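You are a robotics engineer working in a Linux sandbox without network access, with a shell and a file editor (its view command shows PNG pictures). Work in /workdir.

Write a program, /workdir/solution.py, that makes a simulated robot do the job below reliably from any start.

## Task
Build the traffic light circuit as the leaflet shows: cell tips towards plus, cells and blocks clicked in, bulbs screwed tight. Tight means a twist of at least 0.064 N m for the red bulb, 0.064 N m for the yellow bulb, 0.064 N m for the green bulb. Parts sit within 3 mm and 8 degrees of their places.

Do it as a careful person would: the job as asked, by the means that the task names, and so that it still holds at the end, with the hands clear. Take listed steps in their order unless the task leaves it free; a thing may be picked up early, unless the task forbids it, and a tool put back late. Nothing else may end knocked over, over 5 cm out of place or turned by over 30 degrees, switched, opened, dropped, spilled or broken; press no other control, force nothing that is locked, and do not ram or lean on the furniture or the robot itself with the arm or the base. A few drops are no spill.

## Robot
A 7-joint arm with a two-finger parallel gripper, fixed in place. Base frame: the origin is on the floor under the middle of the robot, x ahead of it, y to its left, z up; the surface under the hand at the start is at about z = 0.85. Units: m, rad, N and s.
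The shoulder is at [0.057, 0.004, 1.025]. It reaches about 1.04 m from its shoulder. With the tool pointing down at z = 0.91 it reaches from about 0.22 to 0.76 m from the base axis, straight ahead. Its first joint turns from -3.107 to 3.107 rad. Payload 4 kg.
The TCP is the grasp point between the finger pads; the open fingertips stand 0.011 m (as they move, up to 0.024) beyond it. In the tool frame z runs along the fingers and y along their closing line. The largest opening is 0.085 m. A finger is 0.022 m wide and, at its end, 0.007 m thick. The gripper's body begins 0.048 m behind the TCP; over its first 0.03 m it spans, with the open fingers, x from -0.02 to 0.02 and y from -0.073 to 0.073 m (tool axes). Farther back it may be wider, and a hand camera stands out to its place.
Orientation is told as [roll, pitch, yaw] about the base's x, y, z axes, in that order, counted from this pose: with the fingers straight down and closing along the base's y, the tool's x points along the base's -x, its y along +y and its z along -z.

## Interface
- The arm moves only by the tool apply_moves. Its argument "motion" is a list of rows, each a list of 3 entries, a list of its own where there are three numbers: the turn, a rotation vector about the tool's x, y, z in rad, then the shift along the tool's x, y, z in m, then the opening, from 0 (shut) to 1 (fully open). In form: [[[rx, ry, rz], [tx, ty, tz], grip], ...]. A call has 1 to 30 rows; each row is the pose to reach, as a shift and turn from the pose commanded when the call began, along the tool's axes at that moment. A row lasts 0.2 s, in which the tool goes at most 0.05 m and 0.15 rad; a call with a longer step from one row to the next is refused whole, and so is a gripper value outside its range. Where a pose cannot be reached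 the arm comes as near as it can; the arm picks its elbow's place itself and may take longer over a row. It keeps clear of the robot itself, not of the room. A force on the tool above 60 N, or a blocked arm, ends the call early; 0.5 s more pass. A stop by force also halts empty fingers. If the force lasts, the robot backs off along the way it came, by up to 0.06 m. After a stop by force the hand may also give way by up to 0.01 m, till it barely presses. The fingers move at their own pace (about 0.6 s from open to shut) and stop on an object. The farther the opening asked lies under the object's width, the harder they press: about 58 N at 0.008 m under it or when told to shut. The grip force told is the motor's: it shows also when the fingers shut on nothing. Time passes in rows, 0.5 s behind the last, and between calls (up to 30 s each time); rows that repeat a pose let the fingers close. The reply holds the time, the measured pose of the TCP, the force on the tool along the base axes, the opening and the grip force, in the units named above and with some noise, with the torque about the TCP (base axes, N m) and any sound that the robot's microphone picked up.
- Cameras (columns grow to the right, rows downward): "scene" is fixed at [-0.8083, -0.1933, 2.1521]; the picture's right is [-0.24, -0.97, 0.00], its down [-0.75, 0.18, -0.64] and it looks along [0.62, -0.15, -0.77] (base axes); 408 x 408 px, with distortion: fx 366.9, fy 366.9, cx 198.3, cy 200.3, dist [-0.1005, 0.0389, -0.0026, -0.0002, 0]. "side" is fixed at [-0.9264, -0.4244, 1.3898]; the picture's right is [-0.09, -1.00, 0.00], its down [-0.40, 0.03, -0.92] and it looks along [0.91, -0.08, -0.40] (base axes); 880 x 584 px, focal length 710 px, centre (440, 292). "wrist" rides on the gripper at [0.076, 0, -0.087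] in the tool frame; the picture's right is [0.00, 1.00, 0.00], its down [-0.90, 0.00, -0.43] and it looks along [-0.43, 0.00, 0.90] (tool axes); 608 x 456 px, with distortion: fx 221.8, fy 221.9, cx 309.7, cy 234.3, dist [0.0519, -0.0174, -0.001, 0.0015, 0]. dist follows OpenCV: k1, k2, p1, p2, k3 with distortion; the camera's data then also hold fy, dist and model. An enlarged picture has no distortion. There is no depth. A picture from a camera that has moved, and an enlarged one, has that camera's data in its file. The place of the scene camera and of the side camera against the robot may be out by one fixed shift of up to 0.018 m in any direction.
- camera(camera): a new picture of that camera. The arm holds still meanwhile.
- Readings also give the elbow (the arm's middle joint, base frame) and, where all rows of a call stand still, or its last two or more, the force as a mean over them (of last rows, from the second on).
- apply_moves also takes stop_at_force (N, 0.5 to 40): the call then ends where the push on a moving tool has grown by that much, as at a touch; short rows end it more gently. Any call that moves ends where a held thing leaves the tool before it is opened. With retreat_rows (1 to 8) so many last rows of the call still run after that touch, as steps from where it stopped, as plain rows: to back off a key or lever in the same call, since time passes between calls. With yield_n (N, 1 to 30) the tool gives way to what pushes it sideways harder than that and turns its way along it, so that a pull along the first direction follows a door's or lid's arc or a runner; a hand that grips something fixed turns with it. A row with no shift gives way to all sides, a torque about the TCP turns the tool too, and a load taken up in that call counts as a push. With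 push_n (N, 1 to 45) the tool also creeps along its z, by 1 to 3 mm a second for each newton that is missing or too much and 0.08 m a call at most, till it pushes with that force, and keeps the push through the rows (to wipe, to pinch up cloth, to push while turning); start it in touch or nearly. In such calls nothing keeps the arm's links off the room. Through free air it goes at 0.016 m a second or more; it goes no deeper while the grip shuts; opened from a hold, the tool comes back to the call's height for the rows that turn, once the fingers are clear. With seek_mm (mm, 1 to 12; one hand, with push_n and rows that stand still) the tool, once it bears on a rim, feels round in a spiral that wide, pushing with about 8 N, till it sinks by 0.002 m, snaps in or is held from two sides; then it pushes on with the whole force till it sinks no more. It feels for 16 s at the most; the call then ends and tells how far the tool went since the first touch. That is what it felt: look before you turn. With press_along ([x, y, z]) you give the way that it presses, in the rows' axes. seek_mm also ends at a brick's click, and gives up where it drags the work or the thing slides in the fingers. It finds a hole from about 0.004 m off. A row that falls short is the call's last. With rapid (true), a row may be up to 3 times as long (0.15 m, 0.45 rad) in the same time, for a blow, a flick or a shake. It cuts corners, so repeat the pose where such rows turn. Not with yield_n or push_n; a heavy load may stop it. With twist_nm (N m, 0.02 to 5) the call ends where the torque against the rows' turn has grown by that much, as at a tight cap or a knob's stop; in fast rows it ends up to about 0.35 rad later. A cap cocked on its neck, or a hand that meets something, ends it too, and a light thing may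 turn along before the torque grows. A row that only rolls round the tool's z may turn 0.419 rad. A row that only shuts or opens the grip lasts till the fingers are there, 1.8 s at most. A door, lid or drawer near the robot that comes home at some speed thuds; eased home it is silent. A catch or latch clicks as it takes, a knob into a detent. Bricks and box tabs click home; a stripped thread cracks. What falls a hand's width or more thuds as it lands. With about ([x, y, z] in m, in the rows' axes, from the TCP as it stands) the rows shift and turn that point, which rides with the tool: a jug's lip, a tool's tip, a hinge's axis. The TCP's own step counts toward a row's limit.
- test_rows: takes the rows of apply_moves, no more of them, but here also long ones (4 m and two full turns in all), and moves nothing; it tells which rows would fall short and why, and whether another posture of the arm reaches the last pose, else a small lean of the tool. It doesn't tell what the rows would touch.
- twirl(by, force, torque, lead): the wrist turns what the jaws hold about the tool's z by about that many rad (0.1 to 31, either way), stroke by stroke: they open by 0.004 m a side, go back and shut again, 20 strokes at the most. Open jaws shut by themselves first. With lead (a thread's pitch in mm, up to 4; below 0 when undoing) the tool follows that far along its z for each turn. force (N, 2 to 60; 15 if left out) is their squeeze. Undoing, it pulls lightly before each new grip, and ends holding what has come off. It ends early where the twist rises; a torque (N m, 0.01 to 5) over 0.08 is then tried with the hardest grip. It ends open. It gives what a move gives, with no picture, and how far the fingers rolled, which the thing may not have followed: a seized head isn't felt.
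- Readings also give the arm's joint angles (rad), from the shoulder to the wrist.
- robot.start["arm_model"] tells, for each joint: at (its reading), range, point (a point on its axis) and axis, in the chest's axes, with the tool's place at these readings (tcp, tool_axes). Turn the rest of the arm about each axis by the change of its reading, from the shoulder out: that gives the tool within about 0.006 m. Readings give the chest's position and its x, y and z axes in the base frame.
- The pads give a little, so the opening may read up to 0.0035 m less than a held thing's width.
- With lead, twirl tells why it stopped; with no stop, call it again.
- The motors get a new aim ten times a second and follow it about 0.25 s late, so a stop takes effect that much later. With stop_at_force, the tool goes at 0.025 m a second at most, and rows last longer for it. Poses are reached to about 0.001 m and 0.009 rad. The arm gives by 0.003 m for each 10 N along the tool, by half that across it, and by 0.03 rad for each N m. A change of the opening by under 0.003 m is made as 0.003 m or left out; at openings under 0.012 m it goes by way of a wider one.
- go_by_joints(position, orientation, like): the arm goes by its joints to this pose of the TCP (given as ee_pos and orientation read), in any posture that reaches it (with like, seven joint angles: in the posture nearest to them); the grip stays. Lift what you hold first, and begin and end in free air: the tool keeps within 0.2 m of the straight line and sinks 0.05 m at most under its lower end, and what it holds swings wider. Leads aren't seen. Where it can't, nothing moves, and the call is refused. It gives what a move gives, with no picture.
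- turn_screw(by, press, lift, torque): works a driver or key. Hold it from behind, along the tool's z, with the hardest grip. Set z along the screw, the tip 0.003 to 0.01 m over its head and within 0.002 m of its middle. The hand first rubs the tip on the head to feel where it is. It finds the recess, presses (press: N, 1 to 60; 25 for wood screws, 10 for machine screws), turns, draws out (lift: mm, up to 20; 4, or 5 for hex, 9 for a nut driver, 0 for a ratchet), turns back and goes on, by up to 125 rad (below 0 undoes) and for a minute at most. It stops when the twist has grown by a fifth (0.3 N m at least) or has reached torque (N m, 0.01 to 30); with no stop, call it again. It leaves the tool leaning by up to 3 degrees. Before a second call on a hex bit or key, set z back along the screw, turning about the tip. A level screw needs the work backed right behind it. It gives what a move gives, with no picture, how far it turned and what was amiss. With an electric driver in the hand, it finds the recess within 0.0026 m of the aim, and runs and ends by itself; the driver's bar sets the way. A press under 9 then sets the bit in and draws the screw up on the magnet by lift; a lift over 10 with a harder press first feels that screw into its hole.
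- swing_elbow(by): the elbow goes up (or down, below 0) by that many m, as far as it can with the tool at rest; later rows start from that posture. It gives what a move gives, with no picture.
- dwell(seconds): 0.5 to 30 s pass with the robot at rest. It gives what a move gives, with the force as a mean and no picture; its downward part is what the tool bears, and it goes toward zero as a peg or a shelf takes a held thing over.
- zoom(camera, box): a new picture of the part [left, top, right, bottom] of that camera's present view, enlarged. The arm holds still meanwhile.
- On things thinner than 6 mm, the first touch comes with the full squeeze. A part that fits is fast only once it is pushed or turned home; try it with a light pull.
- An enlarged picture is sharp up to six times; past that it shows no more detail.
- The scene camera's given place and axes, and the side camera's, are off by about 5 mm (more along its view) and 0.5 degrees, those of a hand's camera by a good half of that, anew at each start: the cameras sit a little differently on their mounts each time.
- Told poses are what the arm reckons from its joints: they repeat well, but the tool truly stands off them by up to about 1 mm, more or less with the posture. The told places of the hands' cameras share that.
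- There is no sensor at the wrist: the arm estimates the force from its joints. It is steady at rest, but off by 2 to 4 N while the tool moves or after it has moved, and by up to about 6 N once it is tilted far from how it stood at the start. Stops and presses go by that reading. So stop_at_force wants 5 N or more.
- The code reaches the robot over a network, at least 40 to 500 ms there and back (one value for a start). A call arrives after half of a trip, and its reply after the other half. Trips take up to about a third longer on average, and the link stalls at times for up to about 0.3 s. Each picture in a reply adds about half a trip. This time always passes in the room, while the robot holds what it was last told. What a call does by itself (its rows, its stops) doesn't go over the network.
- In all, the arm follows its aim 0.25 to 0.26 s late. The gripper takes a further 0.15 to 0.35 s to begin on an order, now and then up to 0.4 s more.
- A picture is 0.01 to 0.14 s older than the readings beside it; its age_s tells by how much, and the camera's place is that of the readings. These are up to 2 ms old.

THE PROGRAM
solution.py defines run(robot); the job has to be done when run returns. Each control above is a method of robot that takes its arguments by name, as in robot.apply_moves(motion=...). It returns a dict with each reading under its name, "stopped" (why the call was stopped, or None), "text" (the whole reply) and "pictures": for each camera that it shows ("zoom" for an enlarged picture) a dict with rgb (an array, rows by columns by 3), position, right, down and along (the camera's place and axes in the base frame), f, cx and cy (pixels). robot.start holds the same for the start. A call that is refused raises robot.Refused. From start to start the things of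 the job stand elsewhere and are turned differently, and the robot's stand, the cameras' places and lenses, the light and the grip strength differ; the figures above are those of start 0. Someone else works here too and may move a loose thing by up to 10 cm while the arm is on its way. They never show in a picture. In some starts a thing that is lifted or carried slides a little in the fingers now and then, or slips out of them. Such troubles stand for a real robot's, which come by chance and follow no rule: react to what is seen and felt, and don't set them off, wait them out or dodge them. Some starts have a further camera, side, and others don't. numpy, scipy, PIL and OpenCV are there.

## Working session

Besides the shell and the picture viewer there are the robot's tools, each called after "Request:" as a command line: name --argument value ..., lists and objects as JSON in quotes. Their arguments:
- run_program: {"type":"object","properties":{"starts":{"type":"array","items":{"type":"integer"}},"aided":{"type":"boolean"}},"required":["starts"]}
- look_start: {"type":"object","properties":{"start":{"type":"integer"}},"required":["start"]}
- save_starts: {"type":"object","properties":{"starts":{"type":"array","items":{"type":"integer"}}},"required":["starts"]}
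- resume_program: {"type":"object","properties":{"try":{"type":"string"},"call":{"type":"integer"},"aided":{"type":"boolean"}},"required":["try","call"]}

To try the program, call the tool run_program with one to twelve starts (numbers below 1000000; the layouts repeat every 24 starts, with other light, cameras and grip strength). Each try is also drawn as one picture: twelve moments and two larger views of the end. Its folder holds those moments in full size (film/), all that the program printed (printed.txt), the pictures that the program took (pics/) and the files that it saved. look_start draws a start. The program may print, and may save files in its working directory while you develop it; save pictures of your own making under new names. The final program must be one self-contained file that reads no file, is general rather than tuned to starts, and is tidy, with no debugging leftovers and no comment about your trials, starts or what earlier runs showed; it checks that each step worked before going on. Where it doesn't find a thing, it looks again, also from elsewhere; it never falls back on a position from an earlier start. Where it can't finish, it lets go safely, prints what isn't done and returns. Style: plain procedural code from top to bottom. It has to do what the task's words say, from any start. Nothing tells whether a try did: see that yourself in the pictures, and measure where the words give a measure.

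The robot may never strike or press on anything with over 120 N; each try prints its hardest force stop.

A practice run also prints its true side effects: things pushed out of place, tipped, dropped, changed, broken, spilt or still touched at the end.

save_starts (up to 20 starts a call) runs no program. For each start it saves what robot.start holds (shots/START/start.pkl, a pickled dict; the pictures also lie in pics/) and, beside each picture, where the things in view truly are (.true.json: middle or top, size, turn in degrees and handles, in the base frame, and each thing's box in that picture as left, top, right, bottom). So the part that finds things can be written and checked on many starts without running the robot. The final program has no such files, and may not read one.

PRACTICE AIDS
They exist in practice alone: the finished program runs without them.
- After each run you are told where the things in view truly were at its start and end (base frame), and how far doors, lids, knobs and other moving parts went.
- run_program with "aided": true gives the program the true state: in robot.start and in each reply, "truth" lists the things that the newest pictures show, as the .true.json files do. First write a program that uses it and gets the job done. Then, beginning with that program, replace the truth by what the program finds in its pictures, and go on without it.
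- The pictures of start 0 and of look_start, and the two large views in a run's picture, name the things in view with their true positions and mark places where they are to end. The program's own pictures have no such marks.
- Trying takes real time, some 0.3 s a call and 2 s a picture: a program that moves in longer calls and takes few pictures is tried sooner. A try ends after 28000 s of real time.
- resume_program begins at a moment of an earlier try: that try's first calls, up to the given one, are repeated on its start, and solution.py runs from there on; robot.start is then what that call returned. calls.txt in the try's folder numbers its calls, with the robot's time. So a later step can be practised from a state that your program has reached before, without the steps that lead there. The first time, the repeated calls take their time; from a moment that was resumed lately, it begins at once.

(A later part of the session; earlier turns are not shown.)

```bash
cd /workdir; cat src/30_pictures.py src/35_colours.py src/40_boards.py src/45_trays.py
```

```text
# ---------------------------------------------------------------- pictures

def camera_pose(picture):
    """The told pose of a picture's camera; the columns are right, down and along."""
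    axes = Rotation.from_matrix(np.column_stack([picture[key] for key in ("right", "down", "along")]))
    return np.array(picture["position"], float), axes.as_matrix()


def make_view(job, picture):
    """A picture with its camera; the camera's told pose also gives the tool's pose more finely."""
    told = camera_pose(picture)
    job.mounts.append(chain(invert(tool_pose(job.reply)), told))
    positions, rotations = stack(job.mounts)
    job.mount = positions.mean(0), Rotation.from_matrix(rotations).mean().as_matrix()
    job.tool = chain(told, invert(job.mount))
    return Record(rgb=np.asarray(picture["rgb"]), told=told, pose=chain(told, job.mount_error),
                  focal=np.array([picture["f"], picture.get("fy", picture["f"])]),
                  centre=np.array([picture["cx"], picture["cy"]]) - 0.5, dist=picture.get("dist"), tool=job.tool)


def project(view, points):
    """Pixels (column, row) and depths of points."""
    local = (np.asarray(points) - view.pose[0]) @ view.pose[1]
    flat = local[..., :2] / np.maximum(local[..., 2:], 1e-3)
    if view.dist is not None:
        k1, k2, p1, p2 = view.dist[:4]
        x, y = flat[..., 0], flat[..., 1]
        r2 = np.minimum(x * x + y * y, 3.5)
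        skew = np.stack([2 * p1 * x * y + p2 * (r2 + 2 * x * x), p1 * (r2 + 2 * y * y) + 2 * p2 * x * y], -1)
        flat = flat * (1 + k1 * r2 + k2 * r2 * r2)[..., None] + skew
    return flat * view.focal + view.centre, local[..., 2]


def sample(image, pixels, outside=0):
    """The image's values at an array of pixels, shaped rows by columns by 2."""
    pixels = np.clip(pixels, -9, 9000).astype(np.float32)
    return cv2.remap(image, pixels, None, cv2.INTER_LINEAR, borderValue=(outside,) * 4)


def in_sight(view, points):
    """Pixels of points, and whether each lies in the picture, above the fingers."""
    pixels, depths = project(view, points)
    inside = (pixels > 1).all(-1) & (pixels < np.array(view.rgb.shape[1::-1]) - 2).all(-1) & (depths > 0.02)
    rays = (np.asarray(points) - view.told[0]) @ view.tool[1]
    return pixels, inside & (rays[..., 0] > -0.52 * rays[..., 2])


def plane_points(pose, half, step):
    """A grid on the pose's x-y plane; columns run along its x and rows along its y."""
    x, y = np.meshgrid(*(np.arange(-round(h / step), round(h / step) + 1) * step for h in half))
    return place(pose, np.stack([x, y, 0 * x], -1))


def from_above(view, points, image=None):
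    """The picture laid onto a grid of points, NaN where it does not show them."""
    pixels, seen = in_sight(view, points)
    values = sample(view.rgb if image is None else image, pixels).astype(np.float32)
    values[~seen] = np.nan
    return values


def wide_picture(job):
    return make_view(job, job.robot.camera(camera="wrist")["pictures"]["wrist"])


def enlarged_picture(job, box):
    return make_view(job, job.robot.zoom(camera="wrist", box=[float(side) for side in box])["pictures"]["zoom"])


def close_picture(job, point, radius):
    """An enlarged picture that holds a ball of this radius round the point."""
    lens = job.lens
    lens.pose = chain(chain(job.tool, job.mount), job.mount_error)
    pixels, _ = project(lens, point + radius * unit(grid(*[[-1.0, 0.0, 1.0]] * 3)))
    size = np.array(lens.rgb.shape[1::-1], float)
    half = size * np.clip((np.ptp(pixels, axis=0) / size).max(), 1 / 6, 0.9) / 2
    middle = np.clip((pixels.min(0) + pixels.max(0)) / 2, half, size - half)
    return enlarged_picture(job, np.r_[middle - half, middle + half])


def lookout(job, angle, radius, height, lean=25 * DEG, twist=0.0):
    """The tool pose that has the camera at these polar coordinates round the shoulder."""
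    axes = turn(Z * angle) @ turn(Y * -lean) @ turn(Z * (np.pi + twist)) @ DOWN
    eye = job.arm.foot + [radius * np.cos(angle), radius * np.sin(angle), height]
    return eye - axes @ job.mount[0], axes


# ---------------------------------------------------------------- colours

def ramp(values, zero, one):
    return np.clip((values - zero) / (one - zero), 0, 1)


def colours_of(rgb, balance, on_board):
    """For each colour's name, how much each pixel has it, from 0 to 1; glossy parts look paler on the white board."""
    smooth = cv2.GaussianBlur(rgb.astype(np.float32), (0, 0), 0.8) * balance
    hue, strength, light = cv2.split(cv2.cvtColor(smooth, cv2.COLOR_RGB2HSV))
    strength = strength * light / (light + 4)

    def tint(low, high, soft):
        return ramp(np.abs((hue - (low + high) / 2 + 180) % 360 - 180), (high - low) / 2 + soft, (high - low) / 2)

    level = light / np.clip(np.percentile(light[::8, ::8], 75), 120, 190)
    grey = ramp(strength, 0.26, 0.16)
    vivid = strength * (1 + 0.55 * on_board)
    gold = tint(36, 54, 4) * ramp(vivid + (hue - 40) / 50, 0.56, 0.68)
    return {"red": tint(-12, 8, 8) * ramp(vivid, 0.4, 0.54) * ramp(light, 40, 65),
            "yellow": gold * ramp(light, 40, 70),
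            "green": tint(100, 158, 15) * ramp(strength, 0.15, 0.3),
            "teal": tint(180, 206, 8) * ramp(strength, 0.15, 0.28),
            "blue": tint(215, 235, 8) * ramp(strength, 0.3, 0.45),
            "black": ramp(level, 0.64, 0.52) * ramp(strength + 0.5 * np.minimum(level, 0.42), 0.42, 0.33),
            "white": grey * ramp(level, 0.5, 0.7),
            "metal": grey,
            "bore": 1 - grey,
            "dim": ramp(level + 0.5 * strength, 0.72, 0.55),
            "table": tint(29.5, 41, 3) * ramp(strength - 0.1 * level, 0.1, 0.16) * ramp(strength, 0.54, 0.46),
            "wood": tint(27, 39, 5) * ramp(strength, 0.14, 0.22) * ramp(light, 25, 45) * (1 - gold)}


def white_balance(views, board):
    points = plane_points(board.pose, (0.11, 0.09), 3 * MM)
    white = np.nanmedian([from_above(view, points) for view in views], axis=(0, 1, 2))
    return (white.mean() / white).astype(np.float32)


# ---------------------------------------------------------------- fitting

def nudged(pose, change, axes=ORIGIN[1]):
    """The pose shifted by change[:3] and turned about its own origin by change[3:], along these axes."""
    return pose[0] + axes @ change[:3], turn(axes @ change[3:]) @ pose[1]


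def misses(pose, marks):
    """How far the model's points lie from where they were seen, across their edges."""
    found = []
    for mark in marks:
        pixels, depths = project(mark.view, place(pose, mark.points))
        found.append(((pixels - mark.pixels) * mark.normals).sum(-1) * depths / mark.view.focal[0])
    return np.concatenate(found)


def solve(residuals, spread, slack):
    """The change that makes the residuals small; spread tells how far each entry may be off."""
    spread, change = np.asarray(spread, float), np.zeros(len(spread))
    for _ in range(4):
        now = residuals(change * spread)
        slopes = np.stack([residuals((change + 1e-3 * step) * spread) - now for step in np.eye(len(spread))], 1) * 1e3
        weighed = slopes.T / (slack ** 2 + now ** 2) / 4
        change -= np.linalg.solve(weighed @ slopes + np.eye(len(spread)), weighed @ now + change)
    return change * spread


def peaks(response):
    """Place (in samples from the middle) and height of the highest value in each row."""
    best = np.clip(response.argmax(1), 1, response.shape[1] - 2)
    left, top, right = (response[np.arange(len(best)), best + k] for k in (-1, 0, 1))
    fine = np.clip((right - left) / np.maximum(2 * (2 * top - left - right), 1e-9), -1, 1)
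    return best + fine - (response.shape[1] - 1) / 2, top


def dots_along(segments, step=3 * MM):
    """Points on segments (x, y, x, y in mm), and the direction across each."""
    points, across = [], []
    for a, b in np.reshape(segments, (-1, 2, 2)) * MM:
        way = unit(b - a)
        for run in np.arange(step, length(b - a) - step + 1e-6, step):
            points.append([*(a + run * way), 0.0])
            across.append([way[1], -way[0], 0.0])
    return np.array(points), np.array(across)


def outline(x, y, half_x, half_y):
    corners = [(x + a * half_x, y + b * half_y) for a, b in ((-1, -1), (1, -1), (1, 1), (-1, 1))]
    return [corners[k - 1] + corners[k] for k in range(4)]


def flat_marks(view, pose, points, across, found, looked):
    """Marks for points of a flat model that were seen shifted across by found, of so many looked for."""
    spots = place(pose, points + across * found[:, None])
    pixels, _ = project(view, spots)
    along = unit(project(view, spots + np.cross(Z, across) @ pose[1].T * MM)[0] - pixels)
    return Record(view=view, points=points, pixels=pixels, normals=along[:, ::-1] * [1, -1], looked=looked)


def fit_flat(base, views, reaches):
    """Slides and turns the board or a tray onto its marks; also tells how many match, and of how many."""
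    pose = base.pose
    for reach in reaches:
        marks = [marker(view, base, pose, reach) for view in views for marker in base.markers]
        spread = reach, reach, 0, 0, 0, 10 * reach
        pose = nudged(pose, solve(lambda change: misses(nudged(pose, change), marks), spread, reach / 4))
    return pose, (np.abs(misses(pose, marks)) < 0.6 * MM).sum(), sum(mark.looked for mark in marks)


# ---------------------------------------------------------------- circuit board

TABLE, TRAY_TOP, BOARD_TOP = 0.850, 0.868, 0.871
BOARD_HALF, TRAY_HALF = np.array([120, 100]) * MM, np.array([130, 115]) * MM
COLUMNS = {"red": -85, "yellow": -25, "green": 35, "blue": 95}
HOLDER_ROW, BUTTON_ROW, CELL_ROW = -2, -58, 68
BLOCK_PLACES = [(x, HOLDER_ROW) for x in COLUMNS.values()] + [(x, BUTTON_ROW) for x in (-85, -25, 35)]
WIRES = [(-108, 68, -66, 68), (66, 68, 95, 68), (-108, 34, -108, 68), (-108, 34, 35, 34), (-85, -88, 95, -88),
         (95, 20, 95, 68), (95, -88, 95, -24)]
WIRES += [(x, a, x, b) for x in (-85, -25, 35) for a, b in ((20, 34), (-36, -24), (-88, -80))]
PRINT = WIRES + [side for x, y in BLOCK_PLACES for side in outline(x, y - 0.1, 13.95, 21.8)]
CRADLE = [((-58, 51, 0), (58, 85, 3))] + [((x - 3, 57, 0), (x + 3, 79, 22)) for x in (-57.5, 0, 57.5)]
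CRADLE += [((x - 3, y - 2, 0), (x + 3, y + 2, 20)) for x in (-47, -10, 10, 47) for y in (52.5, 83.5)]


def board_template(step):
    """The board's look from above, on a square grid, and the mask of the board in it."""
    fine = np.zeros((321, 321), np.float32)
    cv2.rectangle(fine, (160 - 116, 160 - 96), (160 + 116, 160 + 96), 1.0, -1)
    cv2.rectangle(fine, (160 - 60, 160 + 51), (160 + 60, 160 + 85), 0.0, -1)
    for line in np.array(WIRES) + 160:
        cv2.line(fine, tuple(line[:2]), tuple(line[2:]), 0.0, 2)
    for (x, y), side in product(BLOCK_PLACES, (-9, 9)):
        cv2.circle(fine, (160 + x, 160 + y + side), 4, 0.3, -1)
    size = 2 * round(0.16 / step) + 1
    return cv2.resize(fine, (size, size), interpolation=cv2.INTER_AREA)


def best_match(pairs, yaws):
    """Score, offset in cells from the middle, and yaw at which the templates fit their pictures best."""
    best = -np.inf, None, None
    for yaw in yaws:
        scores = 0
        for picture, template in pairs:
            spin = cv2.getRotationMatrix2D(((len(template) - 1) / 2,) * 2, -yaw / DEG, 1)
            turned = cv2.warpAffine(template, spin, template.shape)
            scores = scores + cv2.filter2D(picture, -1, turned, borderType=cv2.BORDER_CONSTANT)
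        _, score, _, cell = cv2.minMaxLoc(scores)
        if score > best[0]:
            best = score, np.array(cell) - (np.array(scores.shape[::-1]) - 1) / 2, yaw
    return best


def spot_board(job, views, yaws):
    """The circuit board at its rough pose in far pictures, with a score for the match."""
    step, origin = 4 * MM, job.arm.foot + Z * BOARD_TOP
    points = plane_points((origin, np.eye(3)), (0.9, 0.9), step)
    rgb = middle_of([from_above(view, points) for view in views])
    pale = np.clip(rgb[..., 2] / np.maximum(rgb[..., 0], 60), 0, 0.9) * np.clip(rgb[..., 2] / 120, 0, 1)
    template = board_template(step)
    template -= cv2.GaussianBlur(template, (0, 0), 3)
    template /= np.maximum(template, 0).sum()
    score, cell, yaw = best_match([(np.nan_to_num(pale, nan=0.3), template)], yaws)
    boxes = [((*-BOARD_HALF, -0.02), (*BOARD_HALF, 0)), *np.array(CRADLE) * MM]
    return Record(pose=level_pose(*(origin[:2] + cell * step), BOARD_TOP, yaw), half=BOARD_HALF, boxes=boxes,
                  markers=[print_marks], name="circuit board", score=score)


def middle_of(layers):
    """The median over layers that leaves NaN out."""
    ranked = np.sort(layers, axis=0)
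    count = np.isfinite(ranked).sum(0, keepdims=True)
    return np.take_along_axis(ranked, np.maximum(count - 1, 0) // 2, 0)[0]


def print_marks(view, board, pose, reach):
    """Where the board's printed lines are seen, within reach of where the pose has them."""
    points, across = dots_along(PRINT)
    step, side = 0.25 * MM, 10
    offsets = np.arange(-round(reach / step) - side, round(reach / step) + side + 1) * step
    rgb = from_above(view, place(pose, points[:, None] + across[:, None] * offsets[:, None]))
    light = ndimage.gaussian_filter1d(rgb[..., 2], 2, axis=1)
    left, middle, right = light[:, :-2 * side], light[:, side:-side], light[:, 2 * side:]
    even = np.abs(left - right) < 0.25 * np.maximum(left, right)
    found, depth = peaks(np.where(even, 1 - 2 * middle / (left + right + 20), 0))
    shown = np.isfinite(light).all(1)
    good = shown & (depth > 0.25)
    return flat_marks(view, pose, points[good], across[good], found[good] * step, shown.sum())


def calibrate(job, views):
    """Finds the board's pose together with the error of the wrist camera's told place; tells the share matched."""
    board = job.board
    for reach in (8 * MM, 5 * MM, 3 * MM, 2 * MM):
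        marks = [print_marks(view, board, board.pose, reach) for view in views]
        before = job.mount_error

        def residuals(change):
            job.mount_error = nudged(before, change[6:])
            for view in views:
                view.pose = chain(view.told, job.mount_error)
            return misses(nudged(board.pose, change[:6]), marks)

        change = solve(residuals, [0.01, 0.01, 0, 0, 0, 0.05] + [0.004] * 3 + [0.01] * 3, reach / 6)
        left = residuals(change)
        board.pose = nudged(board.pose, change[:6])
    return (np.abs(left) < 0.6 * MM).sum() / max(sum(mark.looked for mark in marks), 200)


# ---------------------------------------------------------------- trays

TRAY_RIM = outline(0, 0, *TRAY_HALF / MM)
PLUG_TRAY = Record(blocks=grid([-80, 0, 80], [-55, 55], [0]) * MM, bulbs=[], nubs=[], turns=180)
BULB_TRAY = Record(blocks=grid([80], [-55], [0]) * MM, bulbs=grid([-80, 0, 80], [60], [0]) * MM,
                   nubs=grid([-105, -65, -25, 15], [-70, -40], [0]) * MM, turns=360)


def holes_of(plan):
    """Middles and radii of a tray's holes."""
    pins = [spot + Y * side * 9.5 * MM for spot in plan.blocks for side in (-1, 1)]
    return [*pins, *plan.bulbs], [3 * MM] * len(pins) + [7.5 * MM] * len(plan.bulbs)


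def rim_marks(view, tray, pose, reach):
    """Where the tray's upper edges are seen."""
    points, across = dots_along(TRAY_RIM, 5 * MM)
    step = 0.4 * MM
    offsets = np.arange(-round(reach / step) - 1, round(reach / step) + 2) * step
    rgb = from_above(view, place(pose, points[:, None] + across[:, None] * offsets[:, None]))
    rgb = np.log(ndimage.gaussian_filter1d(rgb, 1.5, axis=1) + 25)
    found, strength = peaks(np.nan_to_num(length(rgb[:, 2:] - rgb[:, :-2])))
    shown = np.isfinite(rgb).all((1, 2))
    good = shown & (strength > 0.025)
    return flat_marks(view, pose, points[good], across[good], found[good] * step, shown.sum())


def covers(pose, half, points):
    return (np.abs((points - pose[0]) @ pose[1][:, :2]) < half).all(-1)


def spot_trays(job, views):
    """The two trays, found by their rims, their wood and their holes, or None."""
    step, origin = 2.5 * MM, job.board.pose[0] * [1, 1, 0] + Z * TRAY_TOP
    points = plane_points((origin, np.eye(3)), (0.55, 0.55), step)
    tones = [np.log(from_above(view, points, cv2.GaussianBlur(view.rgb, (0, 0), 0.8)) + 25) for view in views]
    edges = middle_of([length(length(np.stack(np.gradient(tone, axis=(0, 1)), -1))) for tone in tones])
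    edges = ramp(np.nan_to_num(edges), 0.03, 0.12)
    wood = np.nan_to_num(middle_of([from_above(view, points, colour_map(job, view, "wood")) for view in views]), nan=0.7)
    dips = np.nan_to_num(middle_of([cv2.GaussianBlur(tone[..., 0], (0, 0), 3) - tone[..., 0] for tone in tones]))
    spots = np.maximum(ramp(dips, 0.04, 0.16), 0.7 - 0.7 * wood)
    wood[covers(job.board.pose, BOARD_HALF, points)] = -5
    cells = plane_points(ORIGIN, (0.18, 0.18), step)
    face = (np.abs(cells[..., :2]) < TRAY_HALF).all(-1).astype(np.float32)
    rim = length(np.stack(np.gradient(face), -1))
    trays = []
    for plan in (BULB_TRAY, PLUG_TRAY):
        holes = sum(length(cells - spot) < 2 * MM for spot in [*holes_of(plan)[0], *plan.nubs]).astype(np.float32)
        pairs = [(edges, rim / rim.sum()), (wood, 2 * face / face.sum()), (spots, holes / holes.sum())]
        score, cell, yaw = best_match(pairs, np.arange(0, plan.turns, 2) * DEG)
        if score < 2.3:
            return None
        boxes = [((*-TRAY_HALF, -0.018), (*TRAY_HALF, 0))] + [(nub - 3 * MM, nub + (3 * MM, 3 * MM, 6 * MM)) for nub in plan.nubs]
        tray = Record(pose=level_pose(*(origin[:2] + cell * step), TRAY_TOP, yaw), half=TRAY_HALF, boxes=boxes,
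                      markers=[rim_marks, hole_marks], name="tray", plan=plan)
        tray.pose = fit_flat(tray, views, (4 * MM, 3 * MM, 2 * MM))[0]
        trays.append(tray)
        wood[covers(tray.pose, TRAY_HALF, points)] = -5
    return trays


def hole_marks(view, tray, pose, reach):
    """Where the tray's open holes are seen; each counts as many marks."""
    points, across, found, step = [], [], [], 0.25 * MM
    for middle, radius in zip(*holes_of(tray.plan)):
        cells = plane_points(ORIGIN, (radius + 2.5 * MM,) * 2, step)
        disc = np.where(length(cells) < radius, 0, 1).astype(np.float32)
        patch = from_above(view, plane_points((place(pose, middle), pose[1]), (radius + 2.5 * MM + reach,) * 2, step))[..., 0]
        if np.isfinite(patch).all():
            _, score, _, cell = cv2.minMaxLoc(cv2.matchTemplate(np.minimum(patch, 0.8 * np.median(patch)), disc, cv2.TM_CCOEFF_NORMED))
            if score > 0.75:
                points += [middle, middle] * 10
                across += [X, Y] * 10
                found += list((np.array(cell) - (len(patch) - len(disc)) / 2) * step) * 10
    return flat_marks(view, pose, np.reshape(points, (-1, 3)), np.reshape(across, (-1, 3)), np.array(found), len(found))
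```

```bash
cd /workdir; cat src/50_parts.py src/60_room.py
```

```text
# ---------------------------------------------------------------- shapes of the parts

def lathe(*profile, sides=24):
    """Corners of a round piece along z, from (radius, height) pairs in mm."""
    angles = np.arange(sides) * 2 * np.pi / sides
    return np.array([(r * np.cos(a), r * np.sin(a), z) for r, z in profile for a in angles]) * MM


def rounded_box(half, radius):
    corner = np.array(half) - radius + radius * np.vstack([np.eye(3), unit(1 - np.eye(3)), unit(np.ones(3))])
    return (grid(*[[-1, 1]] * 3)[:, None] * corner).reshape(-1, 3) * MM


def make_kind(family, colour, pieces, heart=0.0):
    """A part as convex pieces stacked along z; the first piece is its body, with its middle at heart."""
    return Record(family=family, colour=colour, heart=Z * heart * MM, name=f"{colour} {family}",
                  pieces=[Record(colour=name, points=points) for name, points in pieces],
                  spans=np.array([(points[:, 2].min(), points[:, 2].max()) for _, points in pieces]))


def block_kind(family, colour, body, *tops):
    pin = lathe((0.8, -22), (1.9, -20), (1.9, -10), sides=8)
    pins = [("brass", pin + Y * side * 9.5 * MM) for side in (-1, 1)]
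    return make_kind(family, colour, [(body, rounded_box((11.9, 19.9, 9.9), 1.4)), *tops, *pins])


LIGHTS = ("red", "yellow", "green")
GLASS = lathe((8.9, -16), (12.9, -5), (13.3, 1), (13.1, 6), (11.4, 10), (8.3, 13.5), (4.3, 15.8))
CELL = make_kind("cell", "round", [("teal", lathe((12.2, -25), (13, -24.2), (13, 8.4))),
                                   ("white", lathe((13, 8.4), (13, 22.8), (12.2, 23.6))),
                                   ("metal", lathe((3.5, 23.6), (3.5, 25), sides=8))], heart=-8)
FUSE = block_kind("fuse block", "blue", "blue", ("metal", lathe((3, -10), (3, 10), sides=8)[:, [0, 2, 1]] + Z * 13 * MM))
HOLDERS = [block_kind("holder", c, c, ("metal", lathe((9.6, 10), (9.6, 23.8))), ("metal", lathe((9.7, 23.9))),
                      ("bore", lathe((7.15, 23.95)))) for c in LIGHTS]
BULBS = [make_kind("bulb", c, [(c, GLASS), ("brass", lathe((3, -29), (6.3, -26), (6.3, -16), sides=12))]) for c in LIGHTS]
BUTTONS = [block_kind("button block", c, "black", ("metal", lathe((9.3, 10), (9.3, 12.9))), ("metal", lathe((9.3, 12.95))),
                      (c, lathe((7.4, 13), (7.4, 17.5), (5.9, 19)))) for c in LIGHTS]
KINDS = [CELL, FUSE, *HOLDERS, *BULBS, *BUTTONS]


def is_round(kind):
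    return kind.family in ("cell", "bulb")


# ---------------------------------------------------------------- finding a part's pose

def ground(job, points):
    """Height of the table, tray or board under each point."""
    heights = np.full(points.shape[:-1], TABLE)
    for base in (*job.trays, job.board):
        heights[covers(base.pose, base.half, points)] = base.pose[0][2]
    return heights


def drawn(job, view, kind, positions, rotations, scale):
    """For each pose, a picture of which piece shows where (1 is the body, 0 the rest)."""
    corners = []
    for piece in kind.pieces:
        points = piece.points @ rotations.transpose(0, 2, 1) + positions[:, None]
        if piece.colour == "brass":
            points[..., 2] = np.maximum(points[..., 2], ground(job, points.mean(1))[:, None])
        corners.append(np.clip(((project(view, points)[0] + 0.5) * scale - 0.5) * 16, -3e4, 3e4).astype(np.int32))
    eye = ((view.pose[0] - positions) * rotations[:, :, 2]).sum(-1)[:, None]
    orders = np.argsort(-np.maximum(kind.spans[:, 0] - eye, eye - kind.spans[:, 1]), axis=1).tolist()
    labels = np.zeros((len(positions), *np.round(np.array(view.rgb.shape[:2]) * scale).astype(int)), np.uint8)
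    for k, order in enumerate(orders):
        for index in order:
            cv2.fillConvexPoly(labels[k], cv2.convexHull(corners[index][k]), index + 1, cv2.LINE_4, 4)
    return labels


def hull_of(pixels):
    return cv2.convexHull(np.clip(np.rint(pixels), -9000, 9000).astype(np.int32))


def colour_map(job, view, name):
    if not hasattr(view, "colours"):
        on_board = np.zeros(view.rgb.shape[:2], np.float32)
        pixels, depths = project(view, plane_points(job.board.pose, BOARD_HALF, 0.01).reshape(-1, 3))
        if depths.min() > 0.03:
            cv2.fillConvexPoly(on_board, hull_of(pixels), 1)
        view.colours = colours_of(view.rgb, job.balance, on_board)
    return view.colours["yellow" if name == "brass" else name]


def pixels_per_metre(view, point):
    return view.focal[0] / project(view, point)[1]


def likeness(job, views, kind, point):
    """A function that tells, for many poses near the point, how well each explains the pictures."""
    tables = []
    for view in views:
        scale = min(1.0, 1 / (1.2 * MM * pixels_per_metre(view, point)))
        body = colour_map(job, view, kind.pieces[0].colour)
        gains = [0 * body]
        for piece in kind.pieces:
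            has = colour_map(job, view, piece.colour)
            if piece.colour in ("metal", "bore"):
                shine = (has - np.median(has[::4, ::4])) * (piece.colour == "metal")
                gains.append(np.maximum(shine, 0.6 * body) - 0.5 * colour_map(job, view, "wood"))
            else:
                lacks = (1 - has) * (1 - colour_map(job, view, "dim") * (piece.colour != "yellow"))
                gains.append((has - lacks) * (1 if has is body or piece.colour == "white" else 2))
        gains.append(-body)
        size = tuple(np.round(np.array(view.rgb.shape[1::-1]) * scale).astype(int))
        tables.append((view, scale, np.stack([cv2.resize(g, size, interpolation=cv2.INTER_AREA).ravel() for g in gains])))

    def scores(positions, rotations):
        total = 0
        for view, scale, gains in tables:
            labels = drawn(job, view, kind, positions, rotations, scale)
            rows = labels.reshape(-1, labels.shape[2])
            rows[(cv2.dilate(rows, np.ones((5, 5), np.uint8)) > 0) & (rows == 0)] = len(gains) - 1
            total = total + np.take_along_axis(gains, labels.reshape(len(labels), -1), 0).sum(1)
        return total / len(tables)

    return scores


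def heart_of(job, views, colour, point, lift):
    """The middle of the part-sized patch of this colour that all pictures show near the point, lying on the ground."""
    steps = np.arange(-24, 25, 2) * MM
    points = grid(point[0] + steps, point[1] + steps, lift + np.arange(4, 26, 3) * MM)
    points[:, 2] += ground(job, points)
    total, inside = 0, 1
    for view in views:
        small = cv2.resize(colour_map(job, view, colour), None, fx=0.25, fy=0.25, interpolation=cv2.INTER_AREA)
        size = MM * pixels_per_metre(view, point) / 4
        pixels = project(view, points.reshape(len(steps), -1, 3))[0] / 4 - 0.375
        patch = cv2.GaussianBlur(small, (0, 0), 8 * size) - cv2.GaussianBlur(small, (0, 0), 24 * size)
        total = total + sample(patch, pixels).ravel()
        inside = inside * sample(small, pixels).ravel()
    weights = (inside + 1e-6) * (length(points - points[total.argmax()]) < 30 * MM)
    return weights @ points / weights.sum()


def edge_marks(job, view, kind, pose, reach):
    """Where the pieces' outlines are seen, and how many places on them were looked at."""
    labels = drawn(job, view, kind, pose[0][None], pose[1][None], 1.0)[0]
    size = MM * pixels_per_metre(view, pose[0])
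    side, stride = 4, max(0.2 * size, 0.5)
    count = max(int(reach / MM * size / stride), 3) + side
    offsets = np.arange(-count, count + 1) * stride
    marks, looked = [], 0
    for index, piece in enumerate(kind.pieces):
        corners = project(view, place(pose, piece.points))[0].astype(np.float32)
        ring = cv2.convexHull(corners, returnPoints=False)[:, 0]
        ring = np.r_[ring, ring[0]]
        sides = np.diff(corners[ring], axis=0)
        runs = np.r_[0, np.cumsum(length(sides))]
        at = np.arange(0.5 * size, runs[-1], 1.2 * size)
        points = np.stack([np.interp(at, runs, piece.points[ring, k]) for k in range(3)], 1)
        normals = unit(sides[np.searchsorted(runs, at) - 1])[:, ::-1] * [1, -1]
        pixels, _ = project(view, place(pose, points))
        inner = np.clip(np.rint(pixels - 2 * normals).astype(int), 0, np.array(labels.shape[::-1]) - 1)
        shown = (labels[inner[:, 1], inner[:, 0]] == index + 1) & (inner > 0).all(1) & (inner + 1 < labels.shape[::-1]).all(1)
        shown &= place(pose, points)[:, 2] > ground(job, place(pose, points)) - 2 * MM
        if not shown.any():
            continue
        points, normals, pixels = points[shown], normals[shown], pixels[shown]
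        lines = pixels[:, None] + normals[:, None] * offsets[:, None]
        has = sample(colour_map(job, view, piece.colour), lines)
        if piece.colour in ("red", "green", "teal", "blue", "black"):
            has = np.maximum(has, 0.5 * sample(colour_map(job, view, "dim"), lines))
        has = ndimage.uniform_filter1d(has, 3, axis=1)
        rgb = np.log(ndimage.gaussian_filter1d(sample(view.rgb, lines).astype(np.float32), 1, axis=1) + 25)
        jump = length(rgb[:, side + 1:1 - side] - rgb[:, side - 1:-1 - side])
        found, strength = peaks(jump * np.clip(has[:, :-2 * side] - 0.8 * has[:, 2 * side:] + 0.05, 0, 0.6))
        good, main = strength > 0.03, piece.colour not in ("metal", "brass")
        looked += len(good) * main
        marks.append(Record(view=view, points=points[good], normals=normals[good], main=main, strengths=strength[good],
                            pixels=(pixels + normals * found[:, None] * stride)[good]))
    return marks, looked


def fit_edges(job, views, kind, pose, spread=(0.01,) * 3 + (0.3,) * 3, axes=ORIGIN[1]):
    """Draws the pose onto the outlines seen; also tells the share of them that it then matches."""
    for reach in (3 * MM, 2 * MM, 1.2 * MM, 0.8 * MM):
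        found = [edge_marks(job, view, kind, pose, reach) for view in views]
        marks = [mark for some, _ in found for mark in some]
        if not any(mark.main for mark in marks):
            return pose, 0.0
        pose = nudged(pose, solve(lambda change: misses(nudged(pose, change, axes), marks), spread, reach / 4), axes)
    slack = max(0.5 * MM, 0.7 / pixels_per_metre(views[0], pose[0]))
    close = np.abs(misses(pose, [mark for mark in marks if mark.main])) < slack
    return pose, close.sum() / sum(looked for _, looked in found)


def laid_flat(rotation):
    """The rotation with its most upright axis made plumb."""
    axis = rotation[:, np.abs(rotation[2]).argmax()]
    return turn_onto(axis, Z * np.sign(axis[2])) @ rotation


def search_pose(job, views, kind, heart, guesses):
    """The pose near heart, or near one of the guesses, that explains the pictures best."""
    scores, random = likeness(job, views, kind, heart), np.random.default_rng(1)
    rotations = Rotation.random(300 if is_round(kind) else 1200, random_state=1).as_matrix()
    hearts = np.tile(heart, (len(rotations), 1))
    for keep, shift, angle in ((30, 2.5 * MM, 0.15), (16, 2 * MM, 0.12), (8, MM, 0.08), (4, 0.6 * MM, 0.04)):
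        best = np.argsort(-scores(hearts - rotations @ kind.heart, rotations))[:keep]
        noise = random.normal(size=(240, 6)) * (np.arange(240) >= keep)[:, None]
        hearts = np.resize(hearts[best], (240, 3)) + noise[:, :3] * shift
        rotations = turn(noise[:, 3:] * angle) @ np.resize(rotations[best], (240, 3, 3))
    best = scores(hearts - rotations @ kind.heart, rotations).argmax()
    rolls = [rotations[best] @ turn(Y * quarter * np.pi / 2) for quarter in range(0, 4, 2 if is_round(kind) else 1)]
    starts = [(hearts[best] - rotation @ kind.heart, rotation) for rotation in rolls + [laid_flat(roll) for roll in rolls]]
    poses, shares = zip(*[fit_edges(job, views, kind, pose) for pose in starts + guesses])
    values = scores(*stack(poses)) * (0.5 + np.array(shares))
    values[is_round(kind) & (stack(poses)[1][:, 2, 2] < -0.7)] *= 0.5
    best = values.argmax()
    return Record(kind=kind, pose=poses[best], share=shares[best], value=values[best])


def cropped(job, view, point, radius):
    """The part of a picture round a point, or None if the picture does not show it."""
    pixel, seen = in_sight(view, point)
    if not (seen and in_sight(view, point + 0.5 * radius * unit(grid(*[[-1.0, 1.0]] * 3)))[1].all()):
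        return None
    low = np.maximum(pixel - radius * pixels_per_metre(view, point), 0).astype(int)
    high = (pixel + radius * pixels_per_metre(view, point)).astype(int)
    box = slice(low[1], high[1]), slice(low[0], high[0])
    colour_map(job, view, "wood")
    return Record(**{**vars(view), "rgb": view.rgb[box], "centre": view.centre - low,
                     "colours": {name: values[box] for name, values in view.colours.items()}})


def patches(job, views, colour):
    """Points where the pictures show a part-sized patch of this colour, the likeliest first."""
    step = 3 * MM
    points = plane_points((job.board.pose[0] + Z * 2 * MM, np.eye(3)), (0.7, 0.7), step)
    has = np.nan_to_num(middle_of([from_above(view, points, colour_map(job, view, colour)) for view in views]))
    if colour == "black":
        has[covers(chain(job.board.pose, level_pose(0, CELL_ROW * MM, 0, 0)), (0.068, 0.024), points)] = 0
    score = cv2.GaussianBlur(has, (0, 0), 7 * MM / step) - 1.3 * cv2.GaussianBlur(has, (0, 0), 24 * MM / step)
    found = (score == cv2.dilate(score, np.ones((11, 11)))) & (score > 0.1)
    found &= length((points - job.arm.foot)[..., :2]) < 0.9
    return points[found][np.argsort(-score[found])]


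def widest_spread(views, point, count):
    """Of the views, those that see the point sharpest and from the most different sides."""
    chosen = []
    while len(chosen) < min(count, len(views)):
        def worth(view):
            gaps = [length(unit(view.pose[0] - point) - unit(other.pose[0] - point)) for other in chosen]
            return min(gaps + [0.5]) * pixels_per_metre(view, point) ** 2
        chosen.append(max(views, key=worth))
    return chosen


def identify(job, views, kinds, point, lift=0.0, guesses=()):
    """The part of these kinds, all of one body colour, that best explains the patch at the point."""
    views = widest_spread([crop for crop in (cropped(job, view, point, 0.05) for view in views) if crop], point, 3)
    if len(views) < 2:
        return Record(share=0.0, value=0.0)
    heart = heart_of(job, views, kinds[0].pieces[0].colour, point, lift)
    return max((search_pose(job, views, kind, heart, list(guesses)) for kind in kinds), key=lambda match: match.value)


# ---------------------------------------------------------------- what stands in the way

CELL_SIZE, MAP_HALF = 2.5 * MM, 1.15
LEVELS = TABLE + np.r_[np.arange(0, 60, 5), np.arange(60, 160, 10), np.arange(160, 361, 25)] * MM


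def map_cells(points):
    """Column and row of the map under each point, with fractions."""
    return (points[..., :2] + MAP_HALF) / CELL_SIZE


def shapes_of(kind, pose):
    return [place(pose, piece.points) for piece in kind.pieces]


def known_shapes(job, without=None):
    """The board, the trays and the parts that lie about, as convex shapes."""
    shapes = [box_corners(base.pose, *box) for base in (job.board, *job.trays) for box in base.boxes]
    for part in job.parts:
        if part.pose is not None and part is not without:
            shapes += shapes_of(part.kind, part.pose)
    return shapes


def ground_shown(job, view):
    """For each pixel, the top of the table, tray, board or part that it shows; inf where it shows something else."""
    tops = np.zeros(view.rgb.shape[:2], np.float32)
    for shape in sorted(job.surveyed, key=lambda shape: shape[:, 2].max()):
        pixels, depths = project(view, shape)
        if depths.min() > 0.03 and np.abs(pixels).max() < 1500:
            cv2.fillConvexPoly(tops, hull_of(pixels), shape[:, 2].max())
    spill = 2 * int(3.5 * MM * pixels_per_metre(view, view.pose[0] + 0.45 * view.pose[1][:, 2])) + 3
    near, table = cv2.dilate(tops, np.ones((spill, spill))), colour_map(job, view, "table") > 0.5
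    bare = cv2.morphologyEx((table | (near > 0)).astype(np.uint8), cv2.MORPH_OPEN, np.ones((3, 3)))
    return np.where(bare, np.where(table & (tops == 0), TABLE, near), np.inf)


def behind_front_edge(job, cells, bare):
    """Which cells lie behind the table's front edge: the longest side of its top that faces the robot."""
    _, labels = cv2.connectedComponents(cv2.morphologyEx(bare.astype(np.uint8), cv2.MORPH_OPEN, np.ones((9, 9))))
    top = labels == np.bincount(labels[labels > 0]).argmax()
    corners = cv2.convexHull(cells[top.ravel()].astype(np.float32))[:, 0]
    sides = np.roll(corners, -1, 0) - corners
    inward = unit(sides)[:, ::-1] * [-1, 1]
    front = (length(sides) * (((corners - job.arm.foot[:2]) * inward).sum(1) > 0)).argmax()
    return (cells - corners[front]) @ inward[front] > 12 * MM


def map_clutter(job, views):
    """Heights that things unknown may have: the lowest level at which pictures see past them."""
    count = int(2 * MAP_HALF / CELL_SIZE)
    cells = grid(np.arange(count), np.arange(count))[:, ::-1] * CELL_SIZE - MAP_HALF
    grounds = [ground_shown(job, view) for view in views]
    heights = np.full(len(cells), LEVELS[-1], np.float32)
    left = length(cells - job.board.pose[0][:2]) < 0.8
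    for level in LEVELS:
        points = np.c_[cells[left], np.full(left.sum(), level)]
        clear, blocked, known = np.zeros((3, len(cells)))
        for view, tops in zip(views, grounds):
            pixels, seen = in_sight(view, points)
            columns, rows = np.rint(pixels[seen]).astype(int).T
            shown, which = tops[rows, columns], np.flatnonzero(left)[seen]
            clear[which] += shown < level + MM
            blocked[which] += np.isinf(shown)
            known[which] += np.isfinite(shown)
        free = (clear >= np.clip(blocked, 1, 2)) | (known > 3 * blocked)
        if level == TABLE:
            free |= ~behind_front_edge(job, cells, ((blocked == 0) & (known > 1)).reshape(count, count))
        heights[free] = level
        left &= ~free
    heights = cv2.morphologyEx(heights.reshape(count, count), cv2.MORPH_OPEN, np.ones((3, 3)))
    return cv2.morphologyEx(cut_to_tops(views, heights), cv2.MORPH_CLOSE, np.ones((7, 7)))


def cut_to_tops(views, heights):
    """Lowers each low thing to the highest level at which the pictures agree on many of its edges."""
    tones = [np.log(cv2.GaussianBlur(view.rgb[..., 0], (0, 0), 1.0).astype(np.float32) + 25) for view in views]
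    labels, _ = ndimage.label(heights > LEVELS[1] - MM)
    for label, box in enumerate(ndimage.find_objects(labels), 1):
        box = tuple(slice(max(side.start - 3, 0), side.stop + 3) for side in box)
        mine, patch = labels[box] == label, heights[box]
        if max(mine.shape) * CELL_SIZE > 0.4:
            continue
        rows, columns = np.mgrid[box][:, :len(mine), :mine.shape[1]] * CELL_SIZE - MAP_HALF
        levels, counts = LEVELS[LEVELS < min(patch[mine].max(), TABLE + 0.15)], []
        for level in levels:
            points = np.stack([columns, rows, np.full(rows.shape, level)], -1)
            layers = np.array([from_above(view, points, tone) for view, tone in zip(views, tones)])
            slopes = np.stack(np.gradient(layers, axis=(1, 2)), -1)
            looks = np.isfinite(slopes).all(-1).sum(0)
            slopes = np.nan_to_num(slopes / (length(slopes)[..., None] + 0.03))
            agreed = cv2.blur(length(slopes.sum(0)) / np.maximum(looks, 3), (3, 3)) > 0.5
            counts.append((agreed & mine & (patch > level)).sum())
        top = max([TABLE, *levels[np.array(counts) >= max(12, 0.3 * max(counts))]])
        if top < TABLE + 0.065:
            patch[mine] = np.minimum(patch[mine], top + 6 * MM)
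    return heights
```

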